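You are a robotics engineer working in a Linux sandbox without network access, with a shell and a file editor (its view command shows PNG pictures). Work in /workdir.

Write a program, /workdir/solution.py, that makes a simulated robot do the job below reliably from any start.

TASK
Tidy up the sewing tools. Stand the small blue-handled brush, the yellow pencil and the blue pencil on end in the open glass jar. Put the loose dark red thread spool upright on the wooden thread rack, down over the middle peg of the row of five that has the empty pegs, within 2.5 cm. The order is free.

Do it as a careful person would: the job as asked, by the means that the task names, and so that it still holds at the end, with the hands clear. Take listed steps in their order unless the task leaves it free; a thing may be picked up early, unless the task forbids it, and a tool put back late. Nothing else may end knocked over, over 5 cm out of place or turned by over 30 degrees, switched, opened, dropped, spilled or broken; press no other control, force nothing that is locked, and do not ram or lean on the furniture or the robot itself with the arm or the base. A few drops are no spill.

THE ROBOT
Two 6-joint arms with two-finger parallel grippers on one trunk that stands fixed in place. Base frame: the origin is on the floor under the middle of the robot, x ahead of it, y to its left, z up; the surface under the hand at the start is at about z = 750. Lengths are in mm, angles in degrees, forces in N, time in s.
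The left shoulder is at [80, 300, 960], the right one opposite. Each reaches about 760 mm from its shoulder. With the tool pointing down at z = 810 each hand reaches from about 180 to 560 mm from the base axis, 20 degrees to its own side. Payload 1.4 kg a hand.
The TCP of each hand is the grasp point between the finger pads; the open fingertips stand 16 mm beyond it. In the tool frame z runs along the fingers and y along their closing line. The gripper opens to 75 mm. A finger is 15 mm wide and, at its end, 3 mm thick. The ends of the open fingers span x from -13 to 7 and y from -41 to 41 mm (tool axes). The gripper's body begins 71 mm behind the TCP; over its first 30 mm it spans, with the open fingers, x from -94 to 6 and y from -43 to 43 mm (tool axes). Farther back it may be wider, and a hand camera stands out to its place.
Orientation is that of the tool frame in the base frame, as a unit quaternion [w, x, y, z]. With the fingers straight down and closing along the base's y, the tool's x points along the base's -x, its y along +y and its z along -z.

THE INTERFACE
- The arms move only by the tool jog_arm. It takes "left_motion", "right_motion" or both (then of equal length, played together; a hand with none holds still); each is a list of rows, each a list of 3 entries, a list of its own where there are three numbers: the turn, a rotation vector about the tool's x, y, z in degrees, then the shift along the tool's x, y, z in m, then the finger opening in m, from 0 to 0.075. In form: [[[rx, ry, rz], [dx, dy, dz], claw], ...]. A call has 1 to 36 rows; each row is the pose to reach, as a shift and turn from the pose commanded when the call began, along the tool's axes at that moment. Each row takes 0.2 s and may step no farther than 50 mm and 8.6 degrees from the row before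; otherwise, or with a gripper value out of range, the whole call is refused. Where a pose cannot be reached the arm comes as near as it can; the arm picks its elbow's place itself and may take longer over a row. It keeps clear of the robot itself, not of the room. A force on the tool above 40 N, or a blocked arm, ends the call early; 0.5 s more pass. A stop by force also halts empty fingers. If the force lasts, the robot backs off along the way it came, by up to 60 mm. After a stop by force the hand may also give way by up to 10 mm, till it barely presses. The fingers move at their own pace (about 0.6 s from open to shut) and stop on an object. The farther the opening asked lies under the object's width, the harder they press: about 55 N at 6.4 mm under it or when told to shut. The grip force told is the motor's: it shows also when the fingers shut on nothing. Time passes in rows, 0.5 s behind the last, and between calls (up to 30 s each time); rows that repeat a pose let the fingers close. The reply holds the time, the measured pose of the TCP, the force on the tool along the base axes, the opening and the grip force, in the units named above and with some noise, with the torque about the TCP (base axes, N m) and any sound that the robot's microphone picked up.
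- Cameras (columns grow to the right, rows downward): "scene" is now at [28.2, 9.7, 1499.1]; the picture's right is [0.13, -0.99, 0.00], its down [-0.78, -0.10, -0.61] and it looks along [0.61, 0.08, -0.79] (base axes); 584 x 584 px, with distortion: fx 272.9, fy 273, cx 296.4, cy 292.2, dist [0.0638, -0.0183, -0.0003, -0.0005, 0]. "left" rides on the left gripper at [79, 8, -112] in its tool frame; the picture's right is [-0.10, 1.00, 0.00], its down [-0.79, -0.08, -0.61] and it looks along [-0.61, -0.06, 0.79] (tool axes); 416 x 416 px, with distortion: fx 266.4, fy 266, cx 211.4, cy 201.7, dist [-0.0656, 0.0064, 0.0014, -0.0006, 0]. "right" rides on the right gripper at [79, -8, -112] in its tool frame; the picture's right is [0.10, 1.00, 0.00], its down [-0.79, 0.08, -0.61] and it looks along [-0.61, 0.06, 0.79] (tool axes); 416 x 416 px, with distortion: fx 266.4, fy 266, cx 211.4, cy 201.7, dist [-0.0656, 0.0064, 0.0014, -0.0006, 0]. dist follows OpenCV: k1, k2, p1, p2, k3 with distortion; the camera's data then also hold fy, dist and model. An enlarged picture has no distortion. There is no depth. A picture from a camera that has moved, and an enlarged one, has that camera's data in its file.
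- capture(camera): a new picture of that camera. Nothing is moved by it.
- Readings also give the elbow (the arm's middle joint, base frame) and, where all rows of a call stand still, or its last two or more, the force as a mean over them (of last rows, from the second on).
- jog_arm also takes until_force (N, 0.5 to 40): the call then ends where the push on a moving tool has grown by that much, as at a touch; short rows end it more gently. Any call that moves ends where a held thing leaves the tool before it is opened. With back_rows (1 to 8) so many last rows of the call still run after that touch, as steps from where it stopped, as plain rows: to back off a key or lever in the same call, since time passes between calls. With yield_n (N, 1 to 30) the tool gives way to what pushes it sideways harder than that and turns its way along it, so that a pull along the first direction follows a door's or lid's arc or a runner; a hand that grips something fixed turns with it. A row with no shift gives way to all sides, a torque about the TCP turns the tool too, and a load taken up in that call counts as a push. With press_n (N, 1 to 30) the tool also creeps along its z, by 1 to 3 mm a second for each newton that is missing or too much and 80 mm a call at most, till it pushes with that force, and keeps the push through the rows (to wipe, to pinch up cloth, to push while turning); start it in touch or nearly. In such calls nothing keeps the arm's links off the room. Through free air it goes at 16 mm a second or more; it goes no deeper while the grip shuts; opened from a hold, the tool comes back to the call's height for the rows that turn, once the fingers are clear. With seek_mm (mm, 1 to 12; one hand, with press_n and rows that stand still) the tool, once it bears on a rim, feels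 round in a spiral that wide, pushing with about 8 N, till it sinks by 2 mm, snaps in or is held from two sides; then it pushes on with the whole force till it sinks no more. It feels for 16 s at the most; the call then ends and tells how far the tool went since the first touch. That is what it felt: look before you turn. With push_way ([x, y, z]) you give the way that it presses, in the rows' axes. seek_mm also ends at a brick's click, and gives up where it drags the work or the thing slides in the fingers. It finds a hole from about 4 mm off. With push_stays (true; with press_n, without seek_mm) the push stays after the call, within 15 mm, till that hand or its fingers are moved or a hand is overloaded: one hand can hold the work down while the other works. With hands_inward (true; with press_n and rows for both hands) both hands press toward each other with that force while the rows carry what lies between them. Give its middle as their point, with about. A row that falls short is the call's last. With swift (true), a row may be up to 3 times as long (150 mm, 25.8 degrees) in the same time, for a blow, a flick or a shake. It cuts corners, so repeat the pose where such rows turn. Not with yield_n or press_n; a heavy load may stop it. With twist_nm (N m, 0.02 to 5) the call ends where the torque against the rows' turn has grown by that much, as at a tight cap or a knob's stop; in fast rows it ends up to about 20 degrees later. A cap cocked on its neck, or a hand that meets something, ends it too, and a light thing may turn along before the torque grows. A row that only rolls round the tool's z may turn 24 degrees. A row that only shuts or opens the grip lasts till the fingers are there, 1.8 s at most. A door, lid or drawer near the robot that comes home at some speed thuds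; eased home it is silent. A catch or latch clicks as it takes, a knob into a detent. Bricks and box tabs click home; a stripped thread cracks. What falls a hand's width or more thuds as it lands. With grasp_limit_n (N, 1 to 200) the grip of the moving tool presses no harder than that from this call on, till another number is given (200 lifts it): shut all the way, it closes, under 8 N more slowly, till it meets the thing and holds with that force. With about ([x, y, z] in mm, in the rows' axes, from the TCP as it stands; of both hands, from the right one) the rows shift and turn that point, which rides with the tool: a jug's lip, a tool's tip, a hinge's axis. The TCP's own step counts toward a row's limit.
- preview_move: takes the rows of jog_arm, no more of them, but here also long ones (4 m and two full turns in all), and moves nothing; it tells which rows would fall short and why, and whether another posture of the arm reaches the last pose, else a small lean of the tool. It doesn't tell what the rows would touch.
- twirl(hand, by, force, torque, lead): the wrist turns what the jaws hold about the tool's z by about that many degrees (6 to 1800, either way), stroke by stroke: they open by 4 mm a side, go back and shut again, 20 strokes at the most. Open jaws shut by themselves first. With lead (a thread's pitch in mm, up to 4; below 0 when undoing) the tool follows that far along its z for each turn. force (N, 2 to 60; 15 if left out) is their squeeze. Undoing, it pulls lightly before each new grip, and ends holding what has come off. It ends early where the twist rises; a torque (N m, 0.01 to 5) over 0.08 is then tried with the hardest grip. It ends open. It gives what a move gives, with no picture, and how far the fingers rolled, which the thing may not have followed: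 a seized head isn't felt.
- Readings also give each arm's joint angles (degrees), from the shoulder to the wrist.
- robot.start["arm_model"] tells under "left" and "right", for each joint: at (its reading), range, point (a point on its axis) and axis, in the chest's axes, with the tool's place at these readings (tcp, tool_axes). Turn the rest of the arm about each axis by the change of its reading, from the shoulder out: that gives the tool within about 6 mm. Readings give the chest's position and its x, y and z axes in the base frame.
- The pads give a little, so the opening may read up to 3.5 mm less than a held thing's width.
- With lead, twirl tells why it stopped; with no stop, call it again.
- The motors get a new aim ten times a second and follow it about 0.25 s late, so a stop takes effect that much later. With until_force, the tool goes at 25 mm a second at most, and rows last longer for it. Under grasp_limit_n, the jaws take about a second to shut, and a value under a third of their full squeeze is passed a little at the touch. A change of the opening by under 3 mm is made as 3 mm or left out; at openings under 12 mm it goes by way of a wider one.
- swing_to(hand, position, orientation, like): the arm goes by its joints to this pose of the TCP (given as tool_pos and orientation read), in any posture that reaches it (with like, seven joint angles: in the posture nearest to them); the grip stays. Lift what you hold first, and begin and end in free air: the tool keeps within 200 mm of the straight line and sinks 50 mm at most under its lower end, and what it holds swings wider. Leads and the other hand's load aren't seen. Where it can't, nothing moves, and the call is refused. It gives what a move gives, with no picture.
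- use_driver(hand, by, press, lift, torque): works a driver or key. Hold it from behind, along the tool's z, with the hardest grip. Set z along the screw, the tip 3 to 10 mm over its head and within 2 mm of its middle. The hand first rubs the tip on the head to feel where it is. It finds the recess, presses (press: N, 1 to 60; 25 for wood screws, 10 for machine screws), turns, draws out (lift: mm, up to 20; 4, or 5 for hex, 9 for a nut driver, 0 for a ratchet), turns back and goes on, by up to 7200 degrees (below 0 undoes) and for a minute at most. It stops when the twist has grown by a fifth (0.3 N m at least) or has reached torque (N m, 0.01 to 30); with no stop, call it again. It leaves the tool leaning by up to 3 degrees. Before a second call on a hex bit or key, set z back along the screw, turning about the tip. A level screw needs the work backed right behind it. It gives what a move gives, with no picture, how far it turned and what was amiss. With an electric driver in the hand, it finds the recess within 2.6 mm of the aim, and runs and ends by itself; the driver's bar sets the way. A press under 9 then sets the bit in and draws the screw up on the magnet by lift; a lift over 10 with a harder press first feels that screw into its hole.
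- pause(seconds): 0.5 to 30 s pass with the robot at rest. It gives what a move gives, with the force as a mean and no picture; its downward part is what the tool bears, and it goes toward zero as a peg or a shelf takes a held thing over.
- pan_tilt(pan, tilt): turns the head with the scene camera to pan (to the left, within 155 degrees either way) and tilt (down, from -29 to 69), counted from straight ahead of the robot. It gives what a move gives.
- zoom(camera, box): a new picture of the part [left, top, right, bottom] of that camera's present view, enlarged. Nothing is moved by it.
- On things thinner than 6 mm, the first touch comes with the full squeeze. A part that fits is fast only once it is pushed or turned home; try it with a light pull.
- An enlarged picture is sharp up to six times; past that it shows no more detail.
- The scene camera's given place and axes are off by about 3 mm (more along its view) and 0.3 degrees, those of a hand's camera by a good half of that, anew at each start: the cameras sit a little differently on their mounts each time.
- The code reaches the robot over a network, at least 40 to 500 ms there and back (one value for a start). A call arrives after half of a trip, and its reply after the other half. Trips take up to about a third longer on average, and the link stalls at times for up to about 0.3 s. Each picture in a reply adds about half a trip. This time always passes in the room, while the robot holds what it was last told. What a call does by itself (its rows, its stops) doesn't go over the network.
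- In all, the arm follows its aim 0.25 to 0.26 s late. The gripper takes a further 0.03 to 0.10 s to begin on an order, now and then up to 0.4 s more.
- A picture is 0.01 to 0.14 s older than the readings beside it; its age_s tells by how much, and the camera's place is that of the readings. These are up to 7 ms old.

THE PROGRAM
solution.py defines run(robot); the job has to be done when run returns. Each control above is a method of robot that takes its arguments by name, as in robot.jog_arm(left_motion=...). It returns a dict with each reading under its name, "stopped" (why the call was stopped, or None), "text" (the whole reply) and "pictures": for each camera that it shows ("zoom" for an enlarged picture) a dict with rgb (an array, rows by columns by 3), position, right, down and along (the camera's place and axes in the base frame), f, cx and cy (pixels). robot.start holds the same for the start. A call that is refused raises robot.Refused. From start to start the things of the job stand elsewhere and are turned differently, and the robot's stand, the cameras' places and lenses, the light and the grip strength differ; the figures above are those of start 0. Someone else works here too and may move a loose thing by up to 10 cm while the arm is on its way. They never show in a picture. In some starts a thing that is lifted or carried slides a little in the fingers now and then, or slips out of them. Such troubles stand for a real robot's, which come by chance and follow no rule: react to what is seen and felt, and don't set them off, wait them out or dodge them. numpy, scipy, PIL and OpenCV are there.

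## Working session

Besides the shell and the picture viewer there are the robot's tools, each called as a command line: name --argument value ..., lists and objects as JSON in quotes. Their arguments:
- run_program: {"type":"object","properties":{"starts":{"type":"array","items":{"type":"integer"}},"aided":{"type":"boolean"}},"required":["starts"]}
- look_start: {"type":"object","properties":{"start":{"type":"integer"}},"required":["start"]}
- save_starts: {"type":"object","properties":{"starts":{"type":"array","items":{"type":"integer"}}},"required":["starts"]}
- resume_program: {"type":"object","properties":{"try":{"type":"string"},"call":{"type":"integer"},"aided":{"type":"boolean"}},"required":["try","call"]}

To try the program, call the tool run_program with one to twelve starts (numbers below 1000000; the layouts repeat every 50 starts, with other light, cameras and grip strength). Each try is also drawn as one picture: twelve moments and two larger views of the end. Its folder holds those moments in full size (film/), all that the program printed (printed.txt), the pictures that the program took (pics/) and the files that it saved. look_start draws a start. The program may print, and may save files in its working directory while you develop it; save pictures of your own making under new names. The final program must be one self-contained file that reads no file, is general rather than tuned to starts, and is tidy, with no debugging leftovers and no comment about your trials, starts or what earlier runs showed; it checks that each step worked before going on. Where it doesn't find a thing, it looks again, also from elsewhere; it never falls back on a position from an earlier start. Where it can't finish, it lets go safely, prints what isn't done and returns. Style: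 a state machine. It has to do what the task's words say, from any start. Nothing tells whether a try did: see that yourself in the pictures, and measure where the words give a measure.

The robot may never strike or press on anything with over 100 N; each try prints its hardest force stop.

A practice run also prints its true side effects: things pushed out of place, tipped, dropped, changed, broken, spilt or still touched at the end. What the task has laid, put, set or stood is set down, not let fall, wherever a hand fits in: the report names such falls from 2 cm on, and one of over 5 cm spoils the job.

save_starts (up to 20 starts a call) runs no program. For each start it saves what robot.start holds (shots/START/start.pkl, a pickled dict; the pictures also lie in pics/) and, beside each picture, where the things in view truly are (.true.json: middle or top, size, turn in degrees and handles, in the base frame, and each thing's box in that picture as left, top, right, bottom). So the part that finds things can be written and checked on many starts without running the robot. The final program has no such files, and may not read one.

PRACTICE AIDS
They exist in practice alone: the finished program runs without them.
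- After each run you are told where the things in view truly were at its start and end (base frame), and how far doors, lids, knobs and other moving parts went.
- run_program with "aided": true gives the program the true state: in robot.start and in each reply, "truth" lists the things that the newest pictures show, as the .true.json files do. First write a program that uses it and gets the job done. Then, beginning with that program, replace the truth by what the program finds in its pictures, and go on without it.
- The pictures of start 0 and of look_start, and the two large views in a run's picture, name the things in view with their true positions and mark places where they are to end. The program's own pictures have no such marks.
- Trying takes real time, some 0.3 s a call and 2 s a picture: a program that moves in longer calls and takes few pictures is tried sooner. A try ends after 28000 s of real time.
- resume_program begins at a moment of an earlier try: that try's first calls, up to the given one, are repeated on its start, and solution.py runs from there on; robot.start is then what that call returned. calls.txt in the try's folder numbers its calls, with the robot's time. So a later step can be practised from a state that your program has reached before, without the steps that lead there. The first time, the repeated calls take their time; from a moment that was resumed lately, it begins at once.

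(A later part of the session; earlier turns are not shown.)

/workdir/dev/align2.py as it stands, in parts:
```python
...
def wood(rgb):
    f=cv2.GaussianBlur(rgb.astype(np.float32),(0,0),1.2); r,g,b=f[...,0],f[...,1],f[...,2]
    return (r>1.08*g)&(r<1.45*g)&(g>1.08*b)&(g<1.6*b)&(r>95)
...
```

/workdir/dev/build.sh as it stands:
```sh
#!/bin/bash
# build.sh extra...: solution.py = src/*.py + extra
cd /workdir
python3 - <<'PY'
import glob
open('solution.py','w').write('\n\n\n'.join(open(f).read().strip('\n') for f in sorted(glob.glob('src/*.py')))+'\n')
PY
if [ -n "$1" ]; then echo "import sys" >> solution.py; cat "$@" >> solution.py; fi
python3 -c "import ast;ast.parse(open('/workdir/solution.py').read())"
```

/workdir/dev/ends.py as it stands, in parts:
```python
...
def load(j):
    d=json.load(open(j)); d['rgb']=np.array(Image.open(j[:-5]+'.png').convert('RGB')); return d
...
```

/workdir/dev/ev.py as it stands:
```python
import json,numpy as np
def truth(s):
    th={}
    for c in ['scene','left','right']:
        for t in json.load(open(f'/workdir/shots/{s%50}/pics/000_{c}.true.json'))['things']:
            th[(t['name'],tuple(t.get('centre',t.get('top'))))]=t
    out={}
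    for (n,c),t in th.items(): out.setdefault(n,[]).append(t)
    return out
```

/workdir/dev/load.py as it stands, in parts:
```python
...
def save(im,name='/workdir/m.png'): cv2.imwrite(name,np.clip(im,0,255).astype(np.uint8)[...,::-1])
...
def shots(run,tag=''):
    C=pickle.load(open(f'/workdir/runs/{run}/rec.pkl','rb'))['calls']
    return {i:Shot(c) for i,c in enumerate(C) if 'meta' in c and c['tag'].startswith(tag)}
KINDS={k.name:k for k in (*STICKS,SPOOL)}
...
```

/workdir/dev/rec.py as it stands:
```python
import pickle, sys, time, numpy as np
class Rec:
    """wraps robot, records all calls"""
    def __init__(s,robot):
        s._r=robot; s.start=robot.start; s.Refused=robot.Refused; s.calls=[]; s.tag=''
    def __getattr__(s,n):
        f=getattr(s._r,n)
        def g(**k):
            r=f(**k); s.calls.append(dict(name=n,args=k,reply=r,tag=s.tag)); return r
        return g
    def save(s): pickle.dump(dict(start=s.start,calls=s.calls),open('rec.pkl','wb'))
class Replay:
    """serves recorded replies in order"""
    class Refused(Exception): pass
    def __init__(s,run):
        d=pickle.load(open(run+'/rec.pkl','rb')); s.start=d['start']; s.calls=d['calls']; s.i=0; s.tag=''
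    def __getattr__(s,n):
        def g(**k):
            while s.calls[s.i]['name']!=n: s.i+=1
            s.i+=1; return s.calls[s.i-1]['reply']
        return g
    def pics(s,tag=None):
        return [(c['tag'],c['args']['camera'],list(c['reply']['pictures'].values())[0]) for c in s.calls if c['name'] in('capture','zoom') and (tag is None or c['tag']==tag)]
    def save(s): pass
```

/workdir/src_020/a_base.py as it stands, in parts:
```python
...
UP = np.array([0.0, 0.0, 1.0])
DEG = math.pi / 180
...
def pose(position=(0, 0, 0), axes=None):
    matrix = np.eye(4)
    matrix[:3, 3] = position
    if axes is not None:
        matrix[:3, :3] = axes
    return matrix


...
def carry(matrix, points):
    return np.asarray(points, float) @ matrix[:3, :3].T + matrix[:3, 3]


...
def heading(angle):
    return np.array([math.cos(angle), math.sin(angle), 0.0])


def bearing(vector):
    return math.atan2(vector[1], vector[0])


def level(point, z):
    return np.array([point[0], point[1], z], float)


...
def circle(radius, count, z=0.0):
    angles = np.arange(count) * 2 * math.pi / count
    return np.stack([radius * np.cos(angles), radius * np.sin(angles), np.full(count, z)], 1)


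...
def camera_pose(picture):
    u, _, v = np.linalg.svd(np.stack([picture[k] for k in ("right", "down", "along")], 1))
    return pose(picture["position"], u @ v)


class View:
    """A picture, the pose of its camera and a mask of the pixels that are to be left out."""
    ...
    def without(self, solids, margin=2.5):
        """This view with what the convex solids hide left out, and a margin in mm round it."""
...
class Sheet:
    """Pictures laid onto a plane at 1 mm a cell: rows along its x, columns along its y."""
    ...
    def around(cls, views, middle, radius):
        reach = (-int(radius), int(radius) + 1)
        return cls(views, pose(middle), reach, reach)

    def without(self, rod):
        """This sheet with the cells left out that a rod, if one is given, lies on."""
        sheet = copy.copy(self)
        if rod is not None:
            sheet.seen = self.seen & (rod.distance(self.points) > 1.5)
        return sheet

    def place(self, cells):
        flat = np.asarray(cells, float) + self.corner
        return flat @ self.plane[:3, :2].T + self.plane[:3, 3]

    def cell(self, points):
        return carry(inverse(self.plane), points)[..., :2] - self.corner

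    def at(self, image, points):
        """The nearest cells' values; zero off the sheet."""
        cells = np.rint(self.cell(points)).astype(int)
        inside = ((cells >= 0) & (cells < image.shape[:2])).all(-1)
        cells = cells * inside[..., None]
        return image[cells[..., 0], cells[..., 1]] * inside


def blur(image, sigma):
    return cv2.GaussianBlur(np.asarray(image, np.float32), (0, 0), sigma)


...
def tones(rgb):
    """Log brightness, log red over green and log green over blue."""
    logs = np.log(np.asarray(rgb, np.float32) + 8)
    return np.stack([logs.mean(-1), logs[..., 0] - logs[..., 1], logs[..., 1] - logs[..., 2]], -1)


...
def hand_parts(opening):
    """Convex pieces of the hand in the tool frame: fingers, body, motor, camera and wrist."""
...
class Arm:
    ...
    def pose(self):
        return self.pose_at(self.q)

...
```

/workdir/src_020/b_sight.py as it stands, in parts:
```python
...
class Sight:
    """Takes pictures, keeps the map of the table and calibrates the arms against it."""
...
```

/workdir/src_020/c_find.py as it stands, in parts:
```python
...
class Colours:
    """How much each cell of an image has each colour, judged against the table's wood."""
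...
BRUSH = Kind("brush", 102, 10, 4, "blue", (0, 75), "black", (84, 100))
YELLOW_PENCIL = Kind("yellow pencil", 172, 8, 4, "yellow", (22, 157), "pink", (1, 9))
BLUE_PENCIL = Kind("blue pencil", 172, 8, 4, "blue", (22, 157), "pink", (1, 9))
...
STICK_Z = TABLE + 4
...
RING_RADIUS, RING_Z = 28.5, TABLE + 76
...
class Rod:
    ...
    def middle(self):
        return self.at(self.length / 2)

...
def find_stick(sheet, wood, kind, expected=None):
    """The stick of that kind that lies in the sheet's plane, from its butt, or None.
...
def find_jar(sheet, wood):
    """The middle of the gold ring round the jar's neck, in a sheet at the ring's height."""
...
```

View /workdir/dev/conf.png

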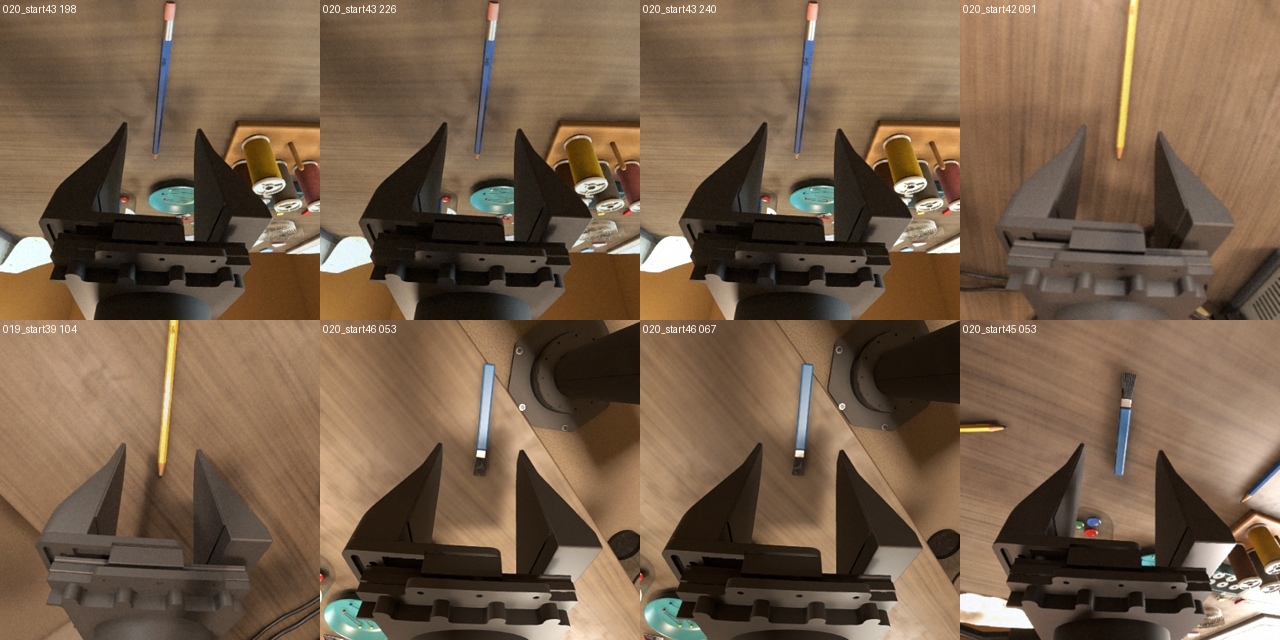

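```bash
cd /workdir && dev/build.sh dev/wrap.py && cat dev/sum.sh && cat dev/load.py
```

```text
#!/bin/bash
for d in /workdir/runs/$1*; do echo "$(basename $d): $(grep -c '\] lay_down' $d/out.txt) rests; held $(grep '   held' $d/out.txt | awk '{printf "%s ",$NF}'); spool $(grep 'spool held' $d/out.txt | awk '{printf "%s ",$NF}') $(grep -E 'Setback|CHANGED|Not done|Traceback|Error|\] search' $d/out.txt | tr '\n' '|' | cut -c1-400)"; done
import sys,glob,pickle,time; sys.path.insert(0,'/workdir/dev')
exec('\n'.join(open(f).read() for f in sorted(glob.glob('/workdir/src/*.py'))))
from rec import *
from ev import *
np.set_printoptions(precision=2,suppress=True,linewidth=200)
def save(im,name='/workdir/m.png'): cv2.imwrite(name,np.clip(im,0,255).astype(np.uint8)[...,::-1])
class Shot:
    """a recorded picture with what the job believed then"""
    def __init__(s,c):
        s.__dict__.update(c['meta']); s.tag=c['tag']; s.camera=c['args']['camera']; s.view=View(list(c['reply']['pictures'].values())[0],s.pose); s.truth=c['reply'].get('truth')
        R=lambda t:t and Rod(*t); s.held=R(s.held); s.things={k:R(t) for k,t in s.things.items()}; s.spools=[R(t) for t in s.spools]
        s.arm=type('A',(),dict(pose=s.tool,opening=s.opening,side=s.camera))
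def shots(run,tag=''):
    C=pickle.load(open(f'/workdir/runs/{run}/rec.pkl','rb'))['calls']
    return {i:Shot(c) for i,c in enumerate(C) if 'meta' in c and c['tag'].startswith(tag)}
KINDS={k.name:k for k in (*STICKS,SPOOL)}
def surveys(pattern='0[1-9]*'):
    """(run, first call, shots) of every recorded survey"""
    import os
    for d in sorted(glob.glob('/workdir/runs/'+pattern)):
        run=os.path.basename(d)
        if not os.path.exists(d+'/rec.pkl'): continue
        try: S=shots(run,'look')
        except Exception as e: continue
        ids=sorted(S); i=0
        while i<len(ids):
            g=[k for k in range(ids[i],ids[i]+9) if k in S]
            if len(g)>=8: yield run,g[0],[S[k] for k in g]
            i+=max(len(g),1)
def revive(run,upto):
    """a Job with the calibration replayed and the beliefs recorded at call upto"""
    R=Replay('/workdir/runs/'+run); J=Job(R); J.sight.map=None
    pre=[c for c in R.calls if c['name']=='zoom'][:8]
    J.sight.make_map([J.sight.placed(list(c['reply']['pictures'].values())[0]) for c in pre])
    for i,c in enumerate(R.calls[:upto+1]):
        for a in (J.left,J.right):
            if a.side+'_tool_pos' in c['reply'] and (c['name']!='jog_arm' or a.side+'_motion' in c['args']): a.reply=c['reply']; a.aim=a.q
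        if c['name']=='capture' and c['args']['camera']!='scene':
            a=getattr(J,c['args']['camera']); p=c['reply']['pictures'][a.side]; J.sight.align(a,p,J.sight.posture(a,p))
        if 'meta' in c: m=Shot(c)
    return J,m
def believe(J,m):
    W=J.world; W.rack,W.jar,W.full_pegs=m.rack,m.jar,m.full_pegs; W.things={KINDS[k]:r for k,r in m.things.items()}
def ang(T):
    f=np.cross(T[:3,1],UP); return round(bearing(f)/DEG), round(math.atan2(T[:3,2]@f,-T[2,2])/DEG)
```

run_program --starts '[40,43,45,46,42]' --aided false

```text
start 40: the program ran to its end; ended at 332 s after 153 calls; force stops 0; side effects: none; picture: runs/021_start40/film.png
truly, at the start (base frame, mm): lint brush middle [336.0, -205.0, 753.0], turned -168.0 degrees; button jar middle [649.0, -295.0, 796.0], turned 57.0 degrees; pencil middle [443.0, -105.0, 754.0], turned -16.0 degrees; pencil middle [485.0, -408.0, 754.0], turned -78.0 degrees; thread spool middle [500.0, 210.0, 778.0], turned 90.0 degrees; free thread peg top [498.0, 70.0, 762.0], turned -90.0 degrees; thread spool middle [420.0, 450.0, 778.0], turned 90.0 degrees; thread spool middle [542.0, 150.0, 790.0], turned 129.0 degrees; thread spool middle [420.0, 550.0, 778.0], turned 90.0 degrees; thread spool middle [542.0, 110.0, 790.0], turned 46.0 degrees; thread spool middle [498.0, -10.0, 790.0], turned -61.0 degrees; thread spool middle [542.0, 70.0, 790.0], turned -161.0 degrees; thread spool middle [542.0, -10.0, 790.0], turned -136.0 degrees; thread stand middle [520.0, 70.0, 773.0], turned -90.0 degrees; thread spool middle [542.0, 30.0, 790.0], turned -27.0 degrees
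truly, at the end (base frame, mm): lint brush middle [657.0, -301.0, 805.0], turned 144.0 degrees; button jar middle [649.0, -294.0, 796.0], turned 59.0 degrees; pencil middle [647.0, -311.0, 833.0], turned -51.0 degrees; pencil middle [660.0, -290.0, 829.0], turned -152.0 degrees; thread spool middle [498.0, 71.0, 790.0], turned 90.0 degrees; free thread peg top [498.0, 70.0, 762.0], turned -90.0 degrees; thread spool middle [420.0, 450.0, 778.0], turned 90.0 degrees; thread spool middle [420.0, 550.0, 778.0], turned 90.0 degrees
truly, parts that move: bobbin box lid turns from 0 (shut) to 120 (open) degrees: -0 at the start, -0 to -0 on the way, -0 at the end; hem gauge slider slides from 0 (shut) to 100 (open) mm: 0 at the start, 0 to 0 on the way, 0 at the end; handwheel turns from 0 (shut) to 360 (open) degrees: 0 at the start, 0 to 0 on the way, 0 at the end; stitch dial turns from 0 (shut) to 180 (open) degrees: 0 at the start, 0 to 0 on the way, 0 at the end; stitch length dial turns from 0 (shut) to 240 (open) degrees: 150 at the start, 150 to 150 on the way, 150 at the end; red clip jaw turns from 0 (shut) to 32 (open) degrees: -0 at the start, -0 to -0 on the way, -0 at the end; stitch width wheel turns from 0 (shut) to 100 (open) degrees: 50 at the start, 50 to 50 on the way, 50 at the end

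start 43: the program ran to its end; ended at 451 s after 219 calls; force stops 0; side effects: none; picture: runs/021_start43/film.png
truly, at the start (base frame, mm): lint brush middle [436.0, -109.0, 753.0], turned 92.0 degrees; button jar middle [710.0, -95.0, 796.0], turned 171.0 degrees; pencil middle [506.0, -13.0, 754.0], turned -6.0 degrees; pencil middle [577.0, -151.0, 754.0], turned 95.0 degrees; thread spool middle [550.0, 310.0, 778.0], turned 90.0 degrees; free thread peg top [548.0, 170.0, 762.0], turned -90.0 degrees; thread spool middle [592.0, 250.0, 790.0], turned 129.0 degrees; thread spool middle [592.0, 210.0, 790.0], turned 46.0 degrees; thread stand middle [570.0, 170.0, 773.0], turned -90.0 degrees; thread spool middle [592.0, 170.0, 790.0], turned -161.0 degrees; thread spool middle [592.0, 130.0, 790.0], turned -27.0 degrees; thread spool middle [548.0, 90.0, 790.0], turned -61.0 degrees; thread spool middle [470.0, 550.0, 778.0], turned 90.0 degrees; thread spool middle [592.0, 90.0, 790.0], turned -136.0 degrees; bobbin middle [668.0, 155.0, 760.0], turned 90.0 degrees; bobbin box lid middle [681.0, 155.0, 772.0], turned to -0.0 degrees (shut 0.0, open 120.0)
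truly, at the end (base frame, mm): lint brush middle [719.0, -89.0, 807.0], turned 5.0 degrees; button jar middle [710.0, -95.0, 796.0], turned 171.0 degrees; pencil middle [724.0, -100.0, 832.0], turned 18.0 degrees; pencil middle [717.0, -83.0, 831.0], turned 34.0 degrees; thread spool middle [548.0, 170.0, 790.0], turned 90.0 degrees; free thread peg top [548.0, 170.0, 762.0], turned -90.0 degrees; monitor power button middle [415.0, -695.0, 888.0], slid to -0.0 (shut 0.0, open 2.0); thread spool middle [470.0, 550.0, 778.0], turned 90.0 degrees; thread spool middle [470.0, 650.0, 778.0], turned 90.0 degrees; monitor middle [585.0, -730.0, 962.0], turned 90.0 degrees
truly, parts that move: bobbin box lid turns from 0 (shut) to 120 (open) degrees: -0 at the start, -0 to -0 on the way, -0 at the end; handwheel turns from 0 (shut) to 360 (open) degrees: 0 at the start, 0 to 0 on the way, 0 at the end; green clip jaw turns from 0 (shut) to 32 (open) degrees: -0 at the start, -0 to -0 on the way, -0 at the end; monitor power button slides from 0 (shut) to 2 (open) mm: -0 at the start, -0 to -0 on the way, -0 at the end

start 45: the program ran to its end; ended at 353 s after 182 calls; force stops 0; side effects: none; picture: runs/021_start45/film.png
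truly, at the start (base frame, mm): lint brush middle [444.0, -131.0, 753.0], turned -162.0 degrees; button jar middle [592.0, -120.0, 796.0], turned 129.0 degrees; pencil middle [383.0, 39.0, 754.0], turned 1.0 degrees; pencil middle [520.0, -317.0, 754.0], turned 114.0 degrees; free thread peg top [498.0, 170.0, 762.0], turned -90.0 degrees; remote control middle [625.0, -490.0, 759.0], turned -142.0 degrees; thread spool middle [498.0, 90.0, 790.0], turned -61.0 degrees; thread spool middle [542.0, 130.0, 790.0], turned -27.0 degrees; thread spool middle [542.0, 90.0, 790.0], turned -136.0 degrees; thread spool middle [542.0, 170.0, 790.0], turned -161.0 degrees; thread stand middle [520.0, 170.0, 773.0], turned -90.0 degrees; thread spool middle [542.0, 210.0, 790.0], turned 46.0 degrees; thread spool middle [542.0, 250.0, 790.0], turned 129.0 degrees; handwheel middle [728.0, -539.0, 976.0], turned to 0.0 degrees (shut 0.0, open 360.0); pin dish middle [645.0, 15.0, 759.0], turned 90.0 degrees; sewing machine plug middle [711.0, -569.0, 790.0], turned -100.0 degrees
truly, at the end (base frame, mm): lint brush middle [598.0, -114.0, 807.0], turned 28.0 degrees; button jar middle [592.0, -120.0, 796.0], turned 129.0 degrees; pencil middle [612.0, -118.0, 841.0], turned 50.0 degrees; pencil middle [595.0, -107.0, 831.0], turned 57.0 degrees; thread spool middle [498.0, 171.0, 790.0], turned 90.0 degrees; free thread peg top [498.0, 170.0, 762.0], turned -90.0 degrees; monitor power button middle [365.0, -695.0, 888.0], slid to -0.0 (shut 0.0, open 2.0); thread spool middle [420.0, 550.0, 778.0], turned 90.0 degrees; thread spool middle [420.0, 650.0, 778.0], turned 90.0 degrees; monitor middle [535.0, -730.0, 962.0], turned 90.0 degrees; thread spool middle [542.0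, 250.0, 790.0], turned 129.0 degrees
truly, parts that move: handwheel turns from 0 (shut) to 360 (open) degrees: 0 at the start, 0 to 0 on the way, 0 at the end; remote button two slides from 0 (shut) to 2 (open) mm: -0 at the start, -0 to -0 on the way, -0 at the end; bobbin box lid turns from 0 (shut) to 120 (open) degrees: -0 at the start, -0 to -0 on the way, -0 at the end; remote next button slides from 0 (shut) to 2 (open) mm: -0 at the start, -0 to -0 on the way, -0 at the end; remote ok button slides from 0 (shut) to 2 (open) mm: -0 at the start, -0 to -0 on the way, -0 at the end; stitch length dial turns from 0 (shut) to 240 (open) degrees: 150 at the start, 150 to 150 on the way, 150 at the end; red clip jaw turns from 0 (shut) to 32 (open) degrees: -0 at the start, -0 to -0 on the way, -0 at the end; monitor power button slides from 0 (shut) to 2 (open) mm: -0 at the start, -0 to -0 on the way, -0 at the end

start 46: the program ran to its end; ended at 366 s after 201 calls; force stops 0; side effects: none; picture: runs/021_start46/film.png
truly, at the start (base frame, mm): lint brush middle [335.0, -143.0, 753.0], turned 47.0 degrees; button jar middle [630.0, -139.0, 796.0], turned -175.0 degrees; pencil middle [471.0, -55.0, 754.0], turned 90.0 degrees; pencil middle [521.0, -290.0, 754.0], turned 8.0 degrees; thread spool middle [500.0, 260.0, 778.0], turned 90.0 degrees; free thread peg top [498.0, 120.0, 762.0], turned -90.0 degrees; thread spool middle [420.0, 500.0, 778.0], turned 90.0 degrees; thread spool middle [542.0, 200.0, 790.0], turned 129.0 degrees; thread spool middle [542.0, 160.0, 790.0], turned 46.0 degrees; thread spool middle [498.0, 40.0, 790.0], turned -61.0 degrees; thread spool middle [542.0, 120.0, 790.0], turned -161.0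 degrees; thread stand middle [520.0, 120.0, 773.0], turned -90.0 degrees; thread spool middle [542.0, 80.0, 790.0], turned -27.0 degrees; thread spool middle [420.0, 600.0, 778.0], turned 90.0 degrees; thread spool middle [542.0, 40.0, 790.0], turned -136.0 degrees; bobbin middle [618.0, 135.0, 760.0], turned 90.0 degrees
truly, at the end (base frame, mm): lint brush middle [627.0, -157.0, 805.0], turned -94.0 degrees; button jar middle [629.0, -140.0, 796.0], turned -178.0 degrees; pencil middle [642.0, -132.0, 832.0], turned -142.0 degrees; pencil middle [635.0, -128.0, 831.0], turned 41.0 degrees; thread spool middle [499.0, 120.0, 790.0], turned 90.0 degrees; free thread peg top [498.0, 120.0, 762.0], turned -90.0 degrees; thread spool middle [420.0, 500.0, 778.0], turned 90.0 degrees; thread spool middle [420.0, 600.0, 778.0], turned 90.0 degrees; monitor power button middle [365.0, -745.0, 888.0], slid to -0.0 (shut 0.0, open 2.0); monitor middle [535.0, -780.0, 962.0], turned 90.0 degrees
truly, parts that move: bobbin box lid turns from 0 (shut) to 120 (open) degrees: -0 at the start, -0 to -0 on the way, -0 at the end; remote button one slides from 0 (shut) to 2 (open) mm: -0 at the start, -0 to -0 on the way, -0 at the end; remote button two slides from 0 (shut) to 2 (open) mm: -0 at the start, -0 to -0 on the way, -0 at the end; red clip jaw turns from 0 (shut) to 32 (open) degrees: -0 at the start, -0 to -0 on the way, -0 at the end; remote back button slides from 0 (shut) to 2 (open) mm: -0 at the start, -0 to -0 on the way, -0 at the end; monitor power button slides from 0 (shut) to 2 (open) mm: -0 at the start, -0 to -0 on the way, -0 at the end

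start 42: the program ran to its end; ended at 342 s after 186 calls; force stops 0; side effects: none; picture: runs/021_start42/film.png
truly, at the start (base frame, mm): lint brush middle [361.0, -66.0, 753.0], turned 144.0 degrees; button jar middle [621.0, -195.0, 796.0], turned 132.0 degrees; pencil middle [471.0, -55.0, 754.0], turned 90.0 degrees; pencil middle [510.0, -317.0, 754.0], turned -85.0 degrees; thread spool middle [500.0, 260.0, 778.0], turned 90.0 degrees; free thread peg top [498.0, 120.0, 762.0], turned -90.0 degrees; thread spool middle [498.0, 40.0, 790.0], turned -61.0 degrees; thread spool middle [542.0, 120.0, 790.0], turned -161.0 degrees; thread spool middle [542.0, 80.0, 790.0], turned -27.0 degrees; thread spool middle [542.0, 160.0, 790.0], turned 46.0 degrees; thread spool middle [542.0, 40.0, 790.0], turned -136.0 degrees; thread stand middle [520.0, 120.0, 773.0], turned -90.0 degrees; thread spool middle [542.0, 200.0, 790.0], turned 129.0 degrees
truly, at the end (base frame, mm): lint brush middle [628.0, -184.0, 805.0], turned 67.0 degrees; button jar middle [621.0, -195.0, 796.0], turned 132.0 degrees; pencil middle [631.0, -189.0, 830.0], turned -154.0 degrees; pencil middle [635.0, -195.0, 831.0], turned 26.0 degrees; thread spool middle [499.0, 120.0, 790.0], turned 90.0 degrees; free thread peg top [498.0, 120.0, 762.0], turned -90.0 degrees; thread spool middle [420.0, 500.0, 778.0], turned 90.0 degrees; thread spool middle [420.0, 600.0, 778.0], turned 90.0 degrees; monitor middle [535.0, -780.0, 962.0], turned 90.0 degrees
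truly, parts that move: bobbin box lid turns from 0 (shut) to 120 (open) degrees: -0 at the start, -0 to -0 on the way, -0 at the end; remote button one slides from 0 (shut) to 2 (open) mm: -0 at the start, -0 to -0 on the way, -0 at the end; remote button two slides from 0 (shut) to 2 (open) mm: -0 at the start, -0 to -0 on the way, -0 at the end; red clip jaw turns from 0 (shut) to 32 (open) degrees: -0 at the start, -0 to -0 on the way, -0 at the end; handwheel turns from 0 (shut) to 360 (open) degrees: 0 at the start, 0 to 0 on the way, 0 at the end; stitch dial turns from 0 (shut) to 180 (open) degrees: 0 at the start, 0 to 0 on the way, 0 at the end; power switch turns from -14 (shut) to 14 (open) degrees: 14 at the start, 14 to 14 on the way, 14 at the end; stitch length dial turns from 0 (shut) to 240 (open) degrees: 150 at the start, 150 to 150 on the way, 150 at the end
```

```bash
cd /workdir && dev/sum.sh 021; for s in 40 43 45 46 42; do echo == $s; grep -E "confirm [0-9N]|Setback|seen \{" runs/021_start$s/out.txt | cut -c1-120 | awk '/seen \{/{if(n++>1)next}{print}' | tr '\n' '|' | cut -c1-900; echo; done; grep -h "   confirm" runs/01[348]*/out.txt | awk '{print $2}' | sort -n | awk '{printf "%s ",$1}'
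```

```text
021_start40: 0 rests; held 10.2 6.0 5.6 ; spool 2.9 0.8  
021_start42: 0 rests; held 8.3 3.1 6.7 ; spool 1.5 0.5 0.3  Setback in confirm: the brush isn't seen where it was|Setback in confirm: the yellow pencil isn't seen where it was|
021_start43: 2 rests; held 7.5 6.8 5.3 ; spool 1.7 0.9 0.7 1.0 0.5 0.7  Setback in confirm: the blue pencil isn't seen where it was|
021_start45: 1 rests; held 13.5 6.1 6.4 ; spool 0.5 1.9 1.3 0.4 0.4  
021_start46: 1 rests; held 2.9 4.4 8.9 0.5 ; spool 2.4 0.3 0.2 0.4 0.8 0.5  Setback in confirm: the brush isn't seen where it was|
== 40
   seen {'brus': [328, -206, 754], 'yell': [484, -410, 754], 'blue': [444, -105, 754], 'spoo': [497, 209, 778]} jar [ 64|   confirm 5.2|   seen {'brus': [654, -300, 805], 'yell': [484, -411, 754], 'blue': [444, -106, 754], 'spoo': [498, 210, 778]} jar [ 64|   confirm 4.1|   confirm 0.3|

== 43
   seen {'brus': [433, -107, 754], 'yell': [573, -149, 754], 'blue': [505, -12, 754], 'spoo': [545, 309, 778]} jar [707.|   confirm 1.0|   seen {'brus': [717, -92, 804], 'yell': [573, -148, 754], 'blue': [505, -12, 754], 'spoo': [546, 310, 778]} jar [707.8|   confirm 2.0|   confirm 5.0|   confirm None|Setback in confirm: the blue pencil isn't seen where it was|   confirm None|   confirm 2.8|

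== 45
   seen {'brus': [437, -130, 754], 'yell': [518, -314, 754], 'blue': [383, 41, 754], 'spoo': [497, 312, 778]} jar [ 590.|   confirm 5.2|   seen {'brus': [419, -127, 754], 'yell': [518, -314, 754], 'blue': [383, 41, 754], 'spoo': [496, 312, 778]} jar [ 590.|   confirm 1.1|   confirm 10.6|   confirm 2.8|

== 46
   seen {'brus': [319, -166, 754], 'yell': [528, -294, 754], 'blue': [475, -57, 754], 'spoo': [506, 257, 778]} jar [ 635|   confirm None|Setback in confirm: the brush isn't seen where it was|   seen {'brus': [319, -166, 754], 'yell': [528, -295, 754], 'blue': [475, -57, 754], 'spoo': [506, 257, 778]} jar [ 635|   confirm None|   confirm 5.2|   confirm 4.7|   confirm 3.0|

== 42
   seen {'brus': [360, -70, 754], 'yell': [506, -322, 754], 'blue': [469, -58, 754], 'spoo': [499, 254, 778]} jar [ 618.|   confirm None|Setback in confirm: the brush isn't seen where it was|   seen {'brus': [413, -145, 754], 'yell': [506, -323, 754], 'blue': [469, -58, 754], 'spoo': [499, 254, 778]} jar [ 619|   confirm 1.5|   confirm None|Setback in confirm: the yellow pencil isn't seen where it was|   confirm None|   confirm 2.6|

None None None None None None None None None None None None None None None None None None None None None None None None None None None None None None None Rod([ Rod([ Rod([ Rod([ Rod([ Rod([ Rod([ Rod([ Rod([ Rod([ Rod([ Rod([ Rod([ Rod([ Rod([ Rod([ Rod([ Rod([ Rod([ Rod([ Rod([ Rod([ Rod([ Rod([ Rod([ Rod([ Rod([ Rod([ Rod([ Rod([ Rod([ Rod([ Rod([ Rod([ Rod([ Rod([ Rod([ Rod([ Rod([ Rod([ Rod([ Rod([ Rod([ Rod([ Rod([ Rod([ Rod([ Rod([ Rod([ Rod([ Rod([ Rod([ Rod([ Rod([ Rod([ Rod([322.2 Rod([322.2 Rod([325.5 Rod([332.9 Rod([334.4 Rod([335.8 Rod([338.3 Rod([368.4 Rod([380.1 Rod([380.7 Rod([396.8 Rod([397.4 Rod([398.4 Rod([399.6 Rod([408.2 Rod([415.5 Rod([417.1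 Rod([418. Rod([424. Rod([438. Rod([438.1 Rod([441.3 Rod([452.5 Rod([454.1 Rod([454.9 Rod([456.2 Rod([456.9 Rod([464.7 Rod([470.2 Rod([482.3 Rod([489.4 Rod([492.7 Rod([493.8 Rod([494.8 Rod([496. Rod([496.5 Rod([498.1 Rod([498.2 Rod([498.6 Rod([498.7 Rod([498.9 Rod([498.9 Rod([499.6 Rod([499.7 Rod([500.9 Rod([501.3 Rod([501.3 Rod([503.7 Rod([503.9 Rod([504.2 Rod([504.6 Rod([505.2 Rod([508.2 Rod([538.4 Rod([543.4 Rod([551. Rod([552.9 Rod([558.3 Rod([561.2 0.2 0.8 0.8 0.8 0.8 0.9 0.9 1.1 1.1 1.2 1.2 1.2 1.3 1.3 1.3 1.3 1.4 1.4 1.4 1.5 1.6 1.8 1.9 1.9 2.0 2.0 2.0 2.1 2.1 2.1 2.3 2.5 2.5 2.5 2.6 2.7 2.8 3.0 3.1 3.1 3.2 3.2 3.5 3.6 3.7 4.1 4.2 10.4 
```

```bash
cd /workdir && cat > dev/t_conf.py <<'PY'
from load import *
def draw(sheet,rods,scale=1.5):
    im=np.clip(sheet.rgb*sheet.seen[...,None],0,255).astype(np.uint8); im=cv2.resize(im,None,fx=scale,fy=scale)
    for r,c in rods:
        if r is None: continue
        for p,rad in ((r.end,6),(r.at(r.length),3)):
            i,j=sheet.cell(p)*scale; cv2.circle(im,(int(j),int(i)),rad,c,1)
    return im
tiles=[]
for run,kn in (('021_start46','brush'),('021_start42','yellow pencil'),('021_start43','blue pencil'),('021_start45','brush')):
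    s=next(v for k,v in sorted(shots(run,'confirm:'+kn).items()) if run!='021_start43' or 1)
    kind=KINDS[kn]; e=s.things[kn]
    view=s.view.without([carry(s.tool,p) for p in hand_parts(round(s.opening))[:-1]])
    sh=Sheet.around([view],level(e.middle,STICK_Z),110)
    r=find_stick(Sheet.around([view],level(e.middle,STICK_Z),150),s.wood[s.camera],kind,e)
    C=Colours(sh.rgb,s.wood[s.camera])
    a=draw(sh,[(e,(255,0,0)),(r,(0,255,0))])
    m=np.stack([getattr(C,kind.paint),C.glare,getattr(C,kind.mark)],-1)*255*sh.seen[...,None]
    tiles.append(np.vstack([a,cv2.resize(m.astype(np.uint8),a.shape[1::-1])]))
    print(run,e.end,e.way,r and r.end)
save(np.hstack(tiles))
PY
cd dev && python3 t_conf.py
```

```text
021_start46 [ 354.01 -128.85  754.  ] [-0.69 -0.73  0.  ] None
021_start42 [ 500.45 -238.56  754.  ] [ 0.09 -1.    0.  ] None
021_start43 [421.38  -3.4  754.  ] [ 1.  -0.1  0. ] None
021_start45 [ 485.44 -113.86  754.  ] [-0.95 -0.31  0.  ] [ 490.46 -112.92  754.  ]
```

View /workdir/m.png

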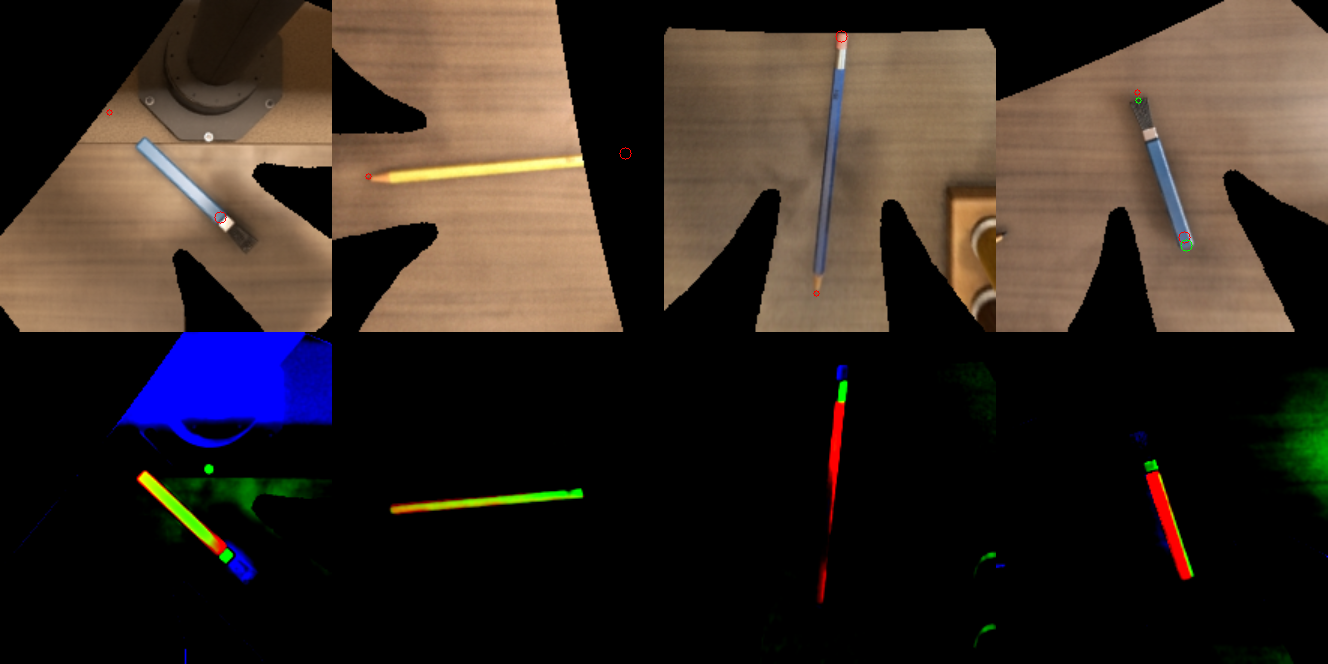

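```bash
cd /workdir && cat dev/ev.py | head -40; ls shots | tr '\n' ' '; ls runs/*/rec.pkl | cut -d/ -f2 | cut -c1-3 | uniq -c | tr '\n' ' '
```

```text
import json,numpy as np
def truth(s):
    th={}
    for c in ['scene','left','right']:
        for t in json.load(open(f'/workdir/shots/{s%50}/pics/000_{c}.true.json'))['things']:
            th[(t['name'],tuple(t.get('centre',t.get('top'))))]=t
    out={}
    for (n,c),t in th.items(): out.setdefault(n,[]).append(t)
    return out
0 1 10 11 12 13 14 15 16 17 18 19 2 20 21 22 23 24 25 26 27 28 29 3 4 5 6 7 8 9       1 006       6 008       2 009       2 010       4 011       4 012      12 013      12 014       4 015       3 016       2 017      12 018       5 021 
```

save_starts --starts '[30,31,32,33,34,35,36,37,38,39,40,41,42,43,44,45,46,47,48,49]'

```text
shots/30: start.pkl, pics/000_scene.true.json, pics/000_right.true.json, pics/000_left.true.json
shots/31: start.pkl, pics/000_scene.true.json, pics/000_right.true.json, pics/000_left.true.json
shots/32: start.pkl, pics/000_scene.true.json, pics/000_right.true.json, pics/000_left.true.json
shots/33: start.pkl, pics/000_scene.true.json, pics/000_right.true.json, pics/000_left.true.json
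shots/34: start.pkl, pics/000_scene.true.json, pics/000_right.true.json, pics/000_left.true.json
shots/35: start.pkl, pics/000_scene.true.json, pics/000_right.true.json, pics/000_left.true.json
shots/36: start.pkl, pics/000_scene.true.json, pics/000_right.true.json, pics/000_left.true.json
shots/37: start.pkl, pics/000_scene.true.json, pics/000_right.true.json, pics/000_left.true.json
shots/38: start.pkl, pics/000_scene.true.json, pics/000_right.true.json, pics/000_left.true.json
shots/39: start.pkl, pics/000_scene.true.json, pics/000_right.true.json, pics/000_left.true.json
shots/40: start.pkl, pics/000_scene.true.json, pics/000_right.true.json, pics/000_left.true.json
shots/41: start.pkl, pics/000_scene.true.json, pics/000_right.true.json, pics/000_left.true.json
shots/42: start.pkl, pics/000_scene.true.json, pics/000_right.true.json, pics/000_left.true.json
shots/43: start.pkl, pics/000_scene.true.json, pics/000_right.true.json, pics/000_left.true.json
shots/44: start.pkl, pics/000_scene.true.json, pics/000_right.true.json, pics/000_left.true.json
shots/45: start.pkl, pics/000_scene.true.json, pics/000_right.true.json, pics/000_left.true.json
shots/46: start.pkl, pics/000_scene.true.json, pics/000_right.true.json, pics/000_left.true.json
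shots/47: start.pkl, pics/000_scene.true.json, pics/000_right.true.json, pics/000_left.true.json
shots/48: start.pkl, pics/000_scene.true.json, pics/000_right.true.json, pics/000_left.true.json
shots/49: start.pkl, pics/000_scene.true.json, pics/000_right.true.json, pics/000_left.true.json
```

```bash
cd /workdir/dev && cat > mk_sheets.py <<'PY'
from load import *
import os,json
from PIL import Image
def pic(j):
    d=json.load(open(j)); d['rgb']=np.array(Image.open(j[:-5]+'.png').convert('RGB')); return View(d,camera_pose(d))
out=[]
for d in sorted(glob.glob('/workdir/runs/01[34]*')+glob.glob('/workdir/runs/01[89]*')+glob.glob('/workdir/runs/02*')):
    js=sorted(glob.glob(d+'/pics/*_zoom.json')); st=int(d.split('start')[1]); T=truth(st)
    for g in (js[:8],js[8:16]):
        vs=[pic(j) for j in g]
        m=Sheet(vs,pose(UP*STICK_Z),*Sight.AREA); tone=tones(blur(m.rgb,1.2)); x,y=m.points[...,0],m.points[...,1]
        wood=np.median(tone[m.seen&(abs(x-470)<110)&(abs(y)<350)],0)
        jar=find_jar(Sheet(vs,pose(UP*RING_Z),*Sight.AREA),wood)
        off=jar[:2]-np.array(T['button jar'][0]['centre'][:2]) if 'button jar' in T else None
        m.rgb=m.rgb.astype(np.uint8); m.points=None
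        out.append(dict(run=os.path.basename(d),sheet=m.__dict__,wood=wood,off=off,T=T))
pickle.dump(out,open('sheets.pkl','wb')); print(len(out)); print(T['lint brush'])
PY
time python3 mk_sheets.py
cat > t_along.py <<'PY'
from load import *
from multiprocessing import Pool
D=pickle.load(open('sheets.pkl','rb'))
def sheet(d):
    m=Sheet.__new__(Sheet); m.__dict__.update(d['sheet']); m.rgb=m.rgb.astype(np.float32)
    m.points=m.place(np.stack(np.meshgrid(*map(np.arange,m.seen.shape),indexing='ij'),-1)); return m
def one(i):
    d=D[i]; m=sheet(d); w=d['wood']
    bp=find_stick(m,w,BLUE_PENCIL); yp=find_stick(m,w,YELLOW_PENCIL); br=find_stick(m.without(bp),w,BRUSH)
    res=[]
    for k,r,n in (('br',br,'lint brush'),('yp',yp,'pencil'),('bp',bp,'pencil')):
        if r is None: res.append((k,i,None)); continue
        if d['off'] is None or n not in d['T']: continue
        t=min(d['T'][n],key=lambda t:np.linalg.norm(r.middle[:2]-t['centre'][:2]))
        e=r.middle[:2]-d['off']-t['centre'][:2]
        res.append((k,i,(e@r.way[:2],e@[-r.way[1],r.way[0]],bearing(r.way)/DEG)))
    return res
if __name__=='__main__':
    R=sum(Pool(8).map(one,range(len(D))),[])
    for k in ('br','yp','bp'):
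        print(k,'missed',[(D[i]['run'],i%2) for kk,i,e in R if kk==k and e is None])
        E=np.array([(*e,i) for kk,i,e in R if kk==k and e is not None]); far=np.hypot(E[:,0],E[:,1])>12
        print('  far',[(D[int(e[3])]['run'],int(e[3])%2,round(e[0]),round(e[1])) for e in E[far]]); E=E[~far]
        for lo,hi in ((0,45),(45,135),(135,181)):
            s=(abs(E[:,2])>=lo)&(abs(E[:,2])<hi); print('  ',lo,hi,s.sum(),'along %.1f+-%.1f (%.1f..%.1f) across %.1f+-%.1f'%(E[s,0].mean(),E[s,0].std(),E[s,0].min(),E[s,0].max(),E[s,1].mean(),E[s,1].std()))
PY
time python3 t_along.py
```

```text
122
[{'name': 'lint brush', 'centre': [335.0, -143.0, 753.0], 'size': [102.0, 10.0, 7.0], 'yaw': 47.0, 'tilt': 0, 'foot_top_z': [750.0, 757.0], 'box': [168, 93, 217, 148]}]
br missed [('020_start47', 0)]
  far [('013_start2', 0, 28, 1), ('013_start2', 1, 28, 1), ('013_start7', 0, 28, 2), ('013_start7', 1, 28, 2), ('014_start7', 0, 28, 2), ('014_start7', 1, 28, 2), ('018_start26', 0, 19, -1), ('018_start26', 1, 19, -1), ('018_start52', 0, 31, -4), ('018_start52', 1, 31, -4), ('020_start46', 0, 29, -1), ('020_start46', 1, 29, -1), ('021_start46', 0, 29, -1), ('021_start46', 1, 29, -1)]
   0 45 18 along -0.9+-1.4 (-3.2..0.8) across 0.4+-1.0
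   45 135 62 along 0.4+-1.5 (-2.4..3.1) across 0.3+-2.8
   135 181 27 along 3.9+-3.7 (-0.6..10.9) across -0.6+-1.3
yp missed [('013_start13', 0), ('013_start13', 1)]
  far [('014_start22', 0, 86, -246), ('014_start22', 1, 86, -246), ('019_start38', 0, 207, -244), ('019_start38', 1, 207, -244)]
   0 45 38 along 1.2+-1.8 (-2.6..4.3) across -0.3+-1.2
   45 135 64 along 1.1+-1.0 (-1.6..2.7) across -0.1+-2.5
   135 181 14 along 2.3+-2.2 (-0.3..7.2) across -2.4+-1.3
bp missed []
  far []
   0 45 22 along 0.0+-1.0 (-1.6..2.3) across 0.6+-0.9
   45 135 88 along 1.2+-1.1 (-1.5..3.1) across 0.7+-2.7
   135 181 12 along 1.3+-1.0 (-0.9..2.5) across 0.3+-1.2
real	3m48.519s
user	3m38.792s
sys	0m7.914s

real	0m30.850s
user	0m57.185s
sys	0m1.775s
```

```bash
cd /workdir/dev && cat > t_brush.py <<'PY'
from t_along import *
want=[('013_start2',1),('013_start7',1),('018_start26',1),('021_start46',1),('020_start40',1),('020_start45',1),('020_start47',0),('019_start34',1)]
tiles=[]
for run,g in want:
    d=[d for d in D if d['run']==run][g]; m=sheet(d); t=d['T']['lint brush'][0]
    c=np.r_[np.array(t['centre'][:2])+d['off'],STICK_Z]; way=heading(t['yaw']*DEG)
    pts=c+np.arange(-90,91)[None,:,None]*way+np.arange(-16,17)[:,None,None]*np.cross(UP,way)
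    C=Colours(m.rgb,d['wood']); cell=m.cell(pts).astype(np.float32)
    f=lambda im:cv2.remap(im.astype(np.float32),cell[...,1],cell[...,0],cv2.INTER_LINEAR)
    a=f(m.rgb); b=f(np.stack([C.blue,C.glare,C.black],-1)*255)
    for x in (39,141): a[:4,x]=b[:4,x]=255
    tiles.append(cv2.resize(np.hstack([a,b]),None,fx=3,fy=3))
save(np.vstack(tiles))
PY
python3 t_brush.py
```

```text
(no output)
```

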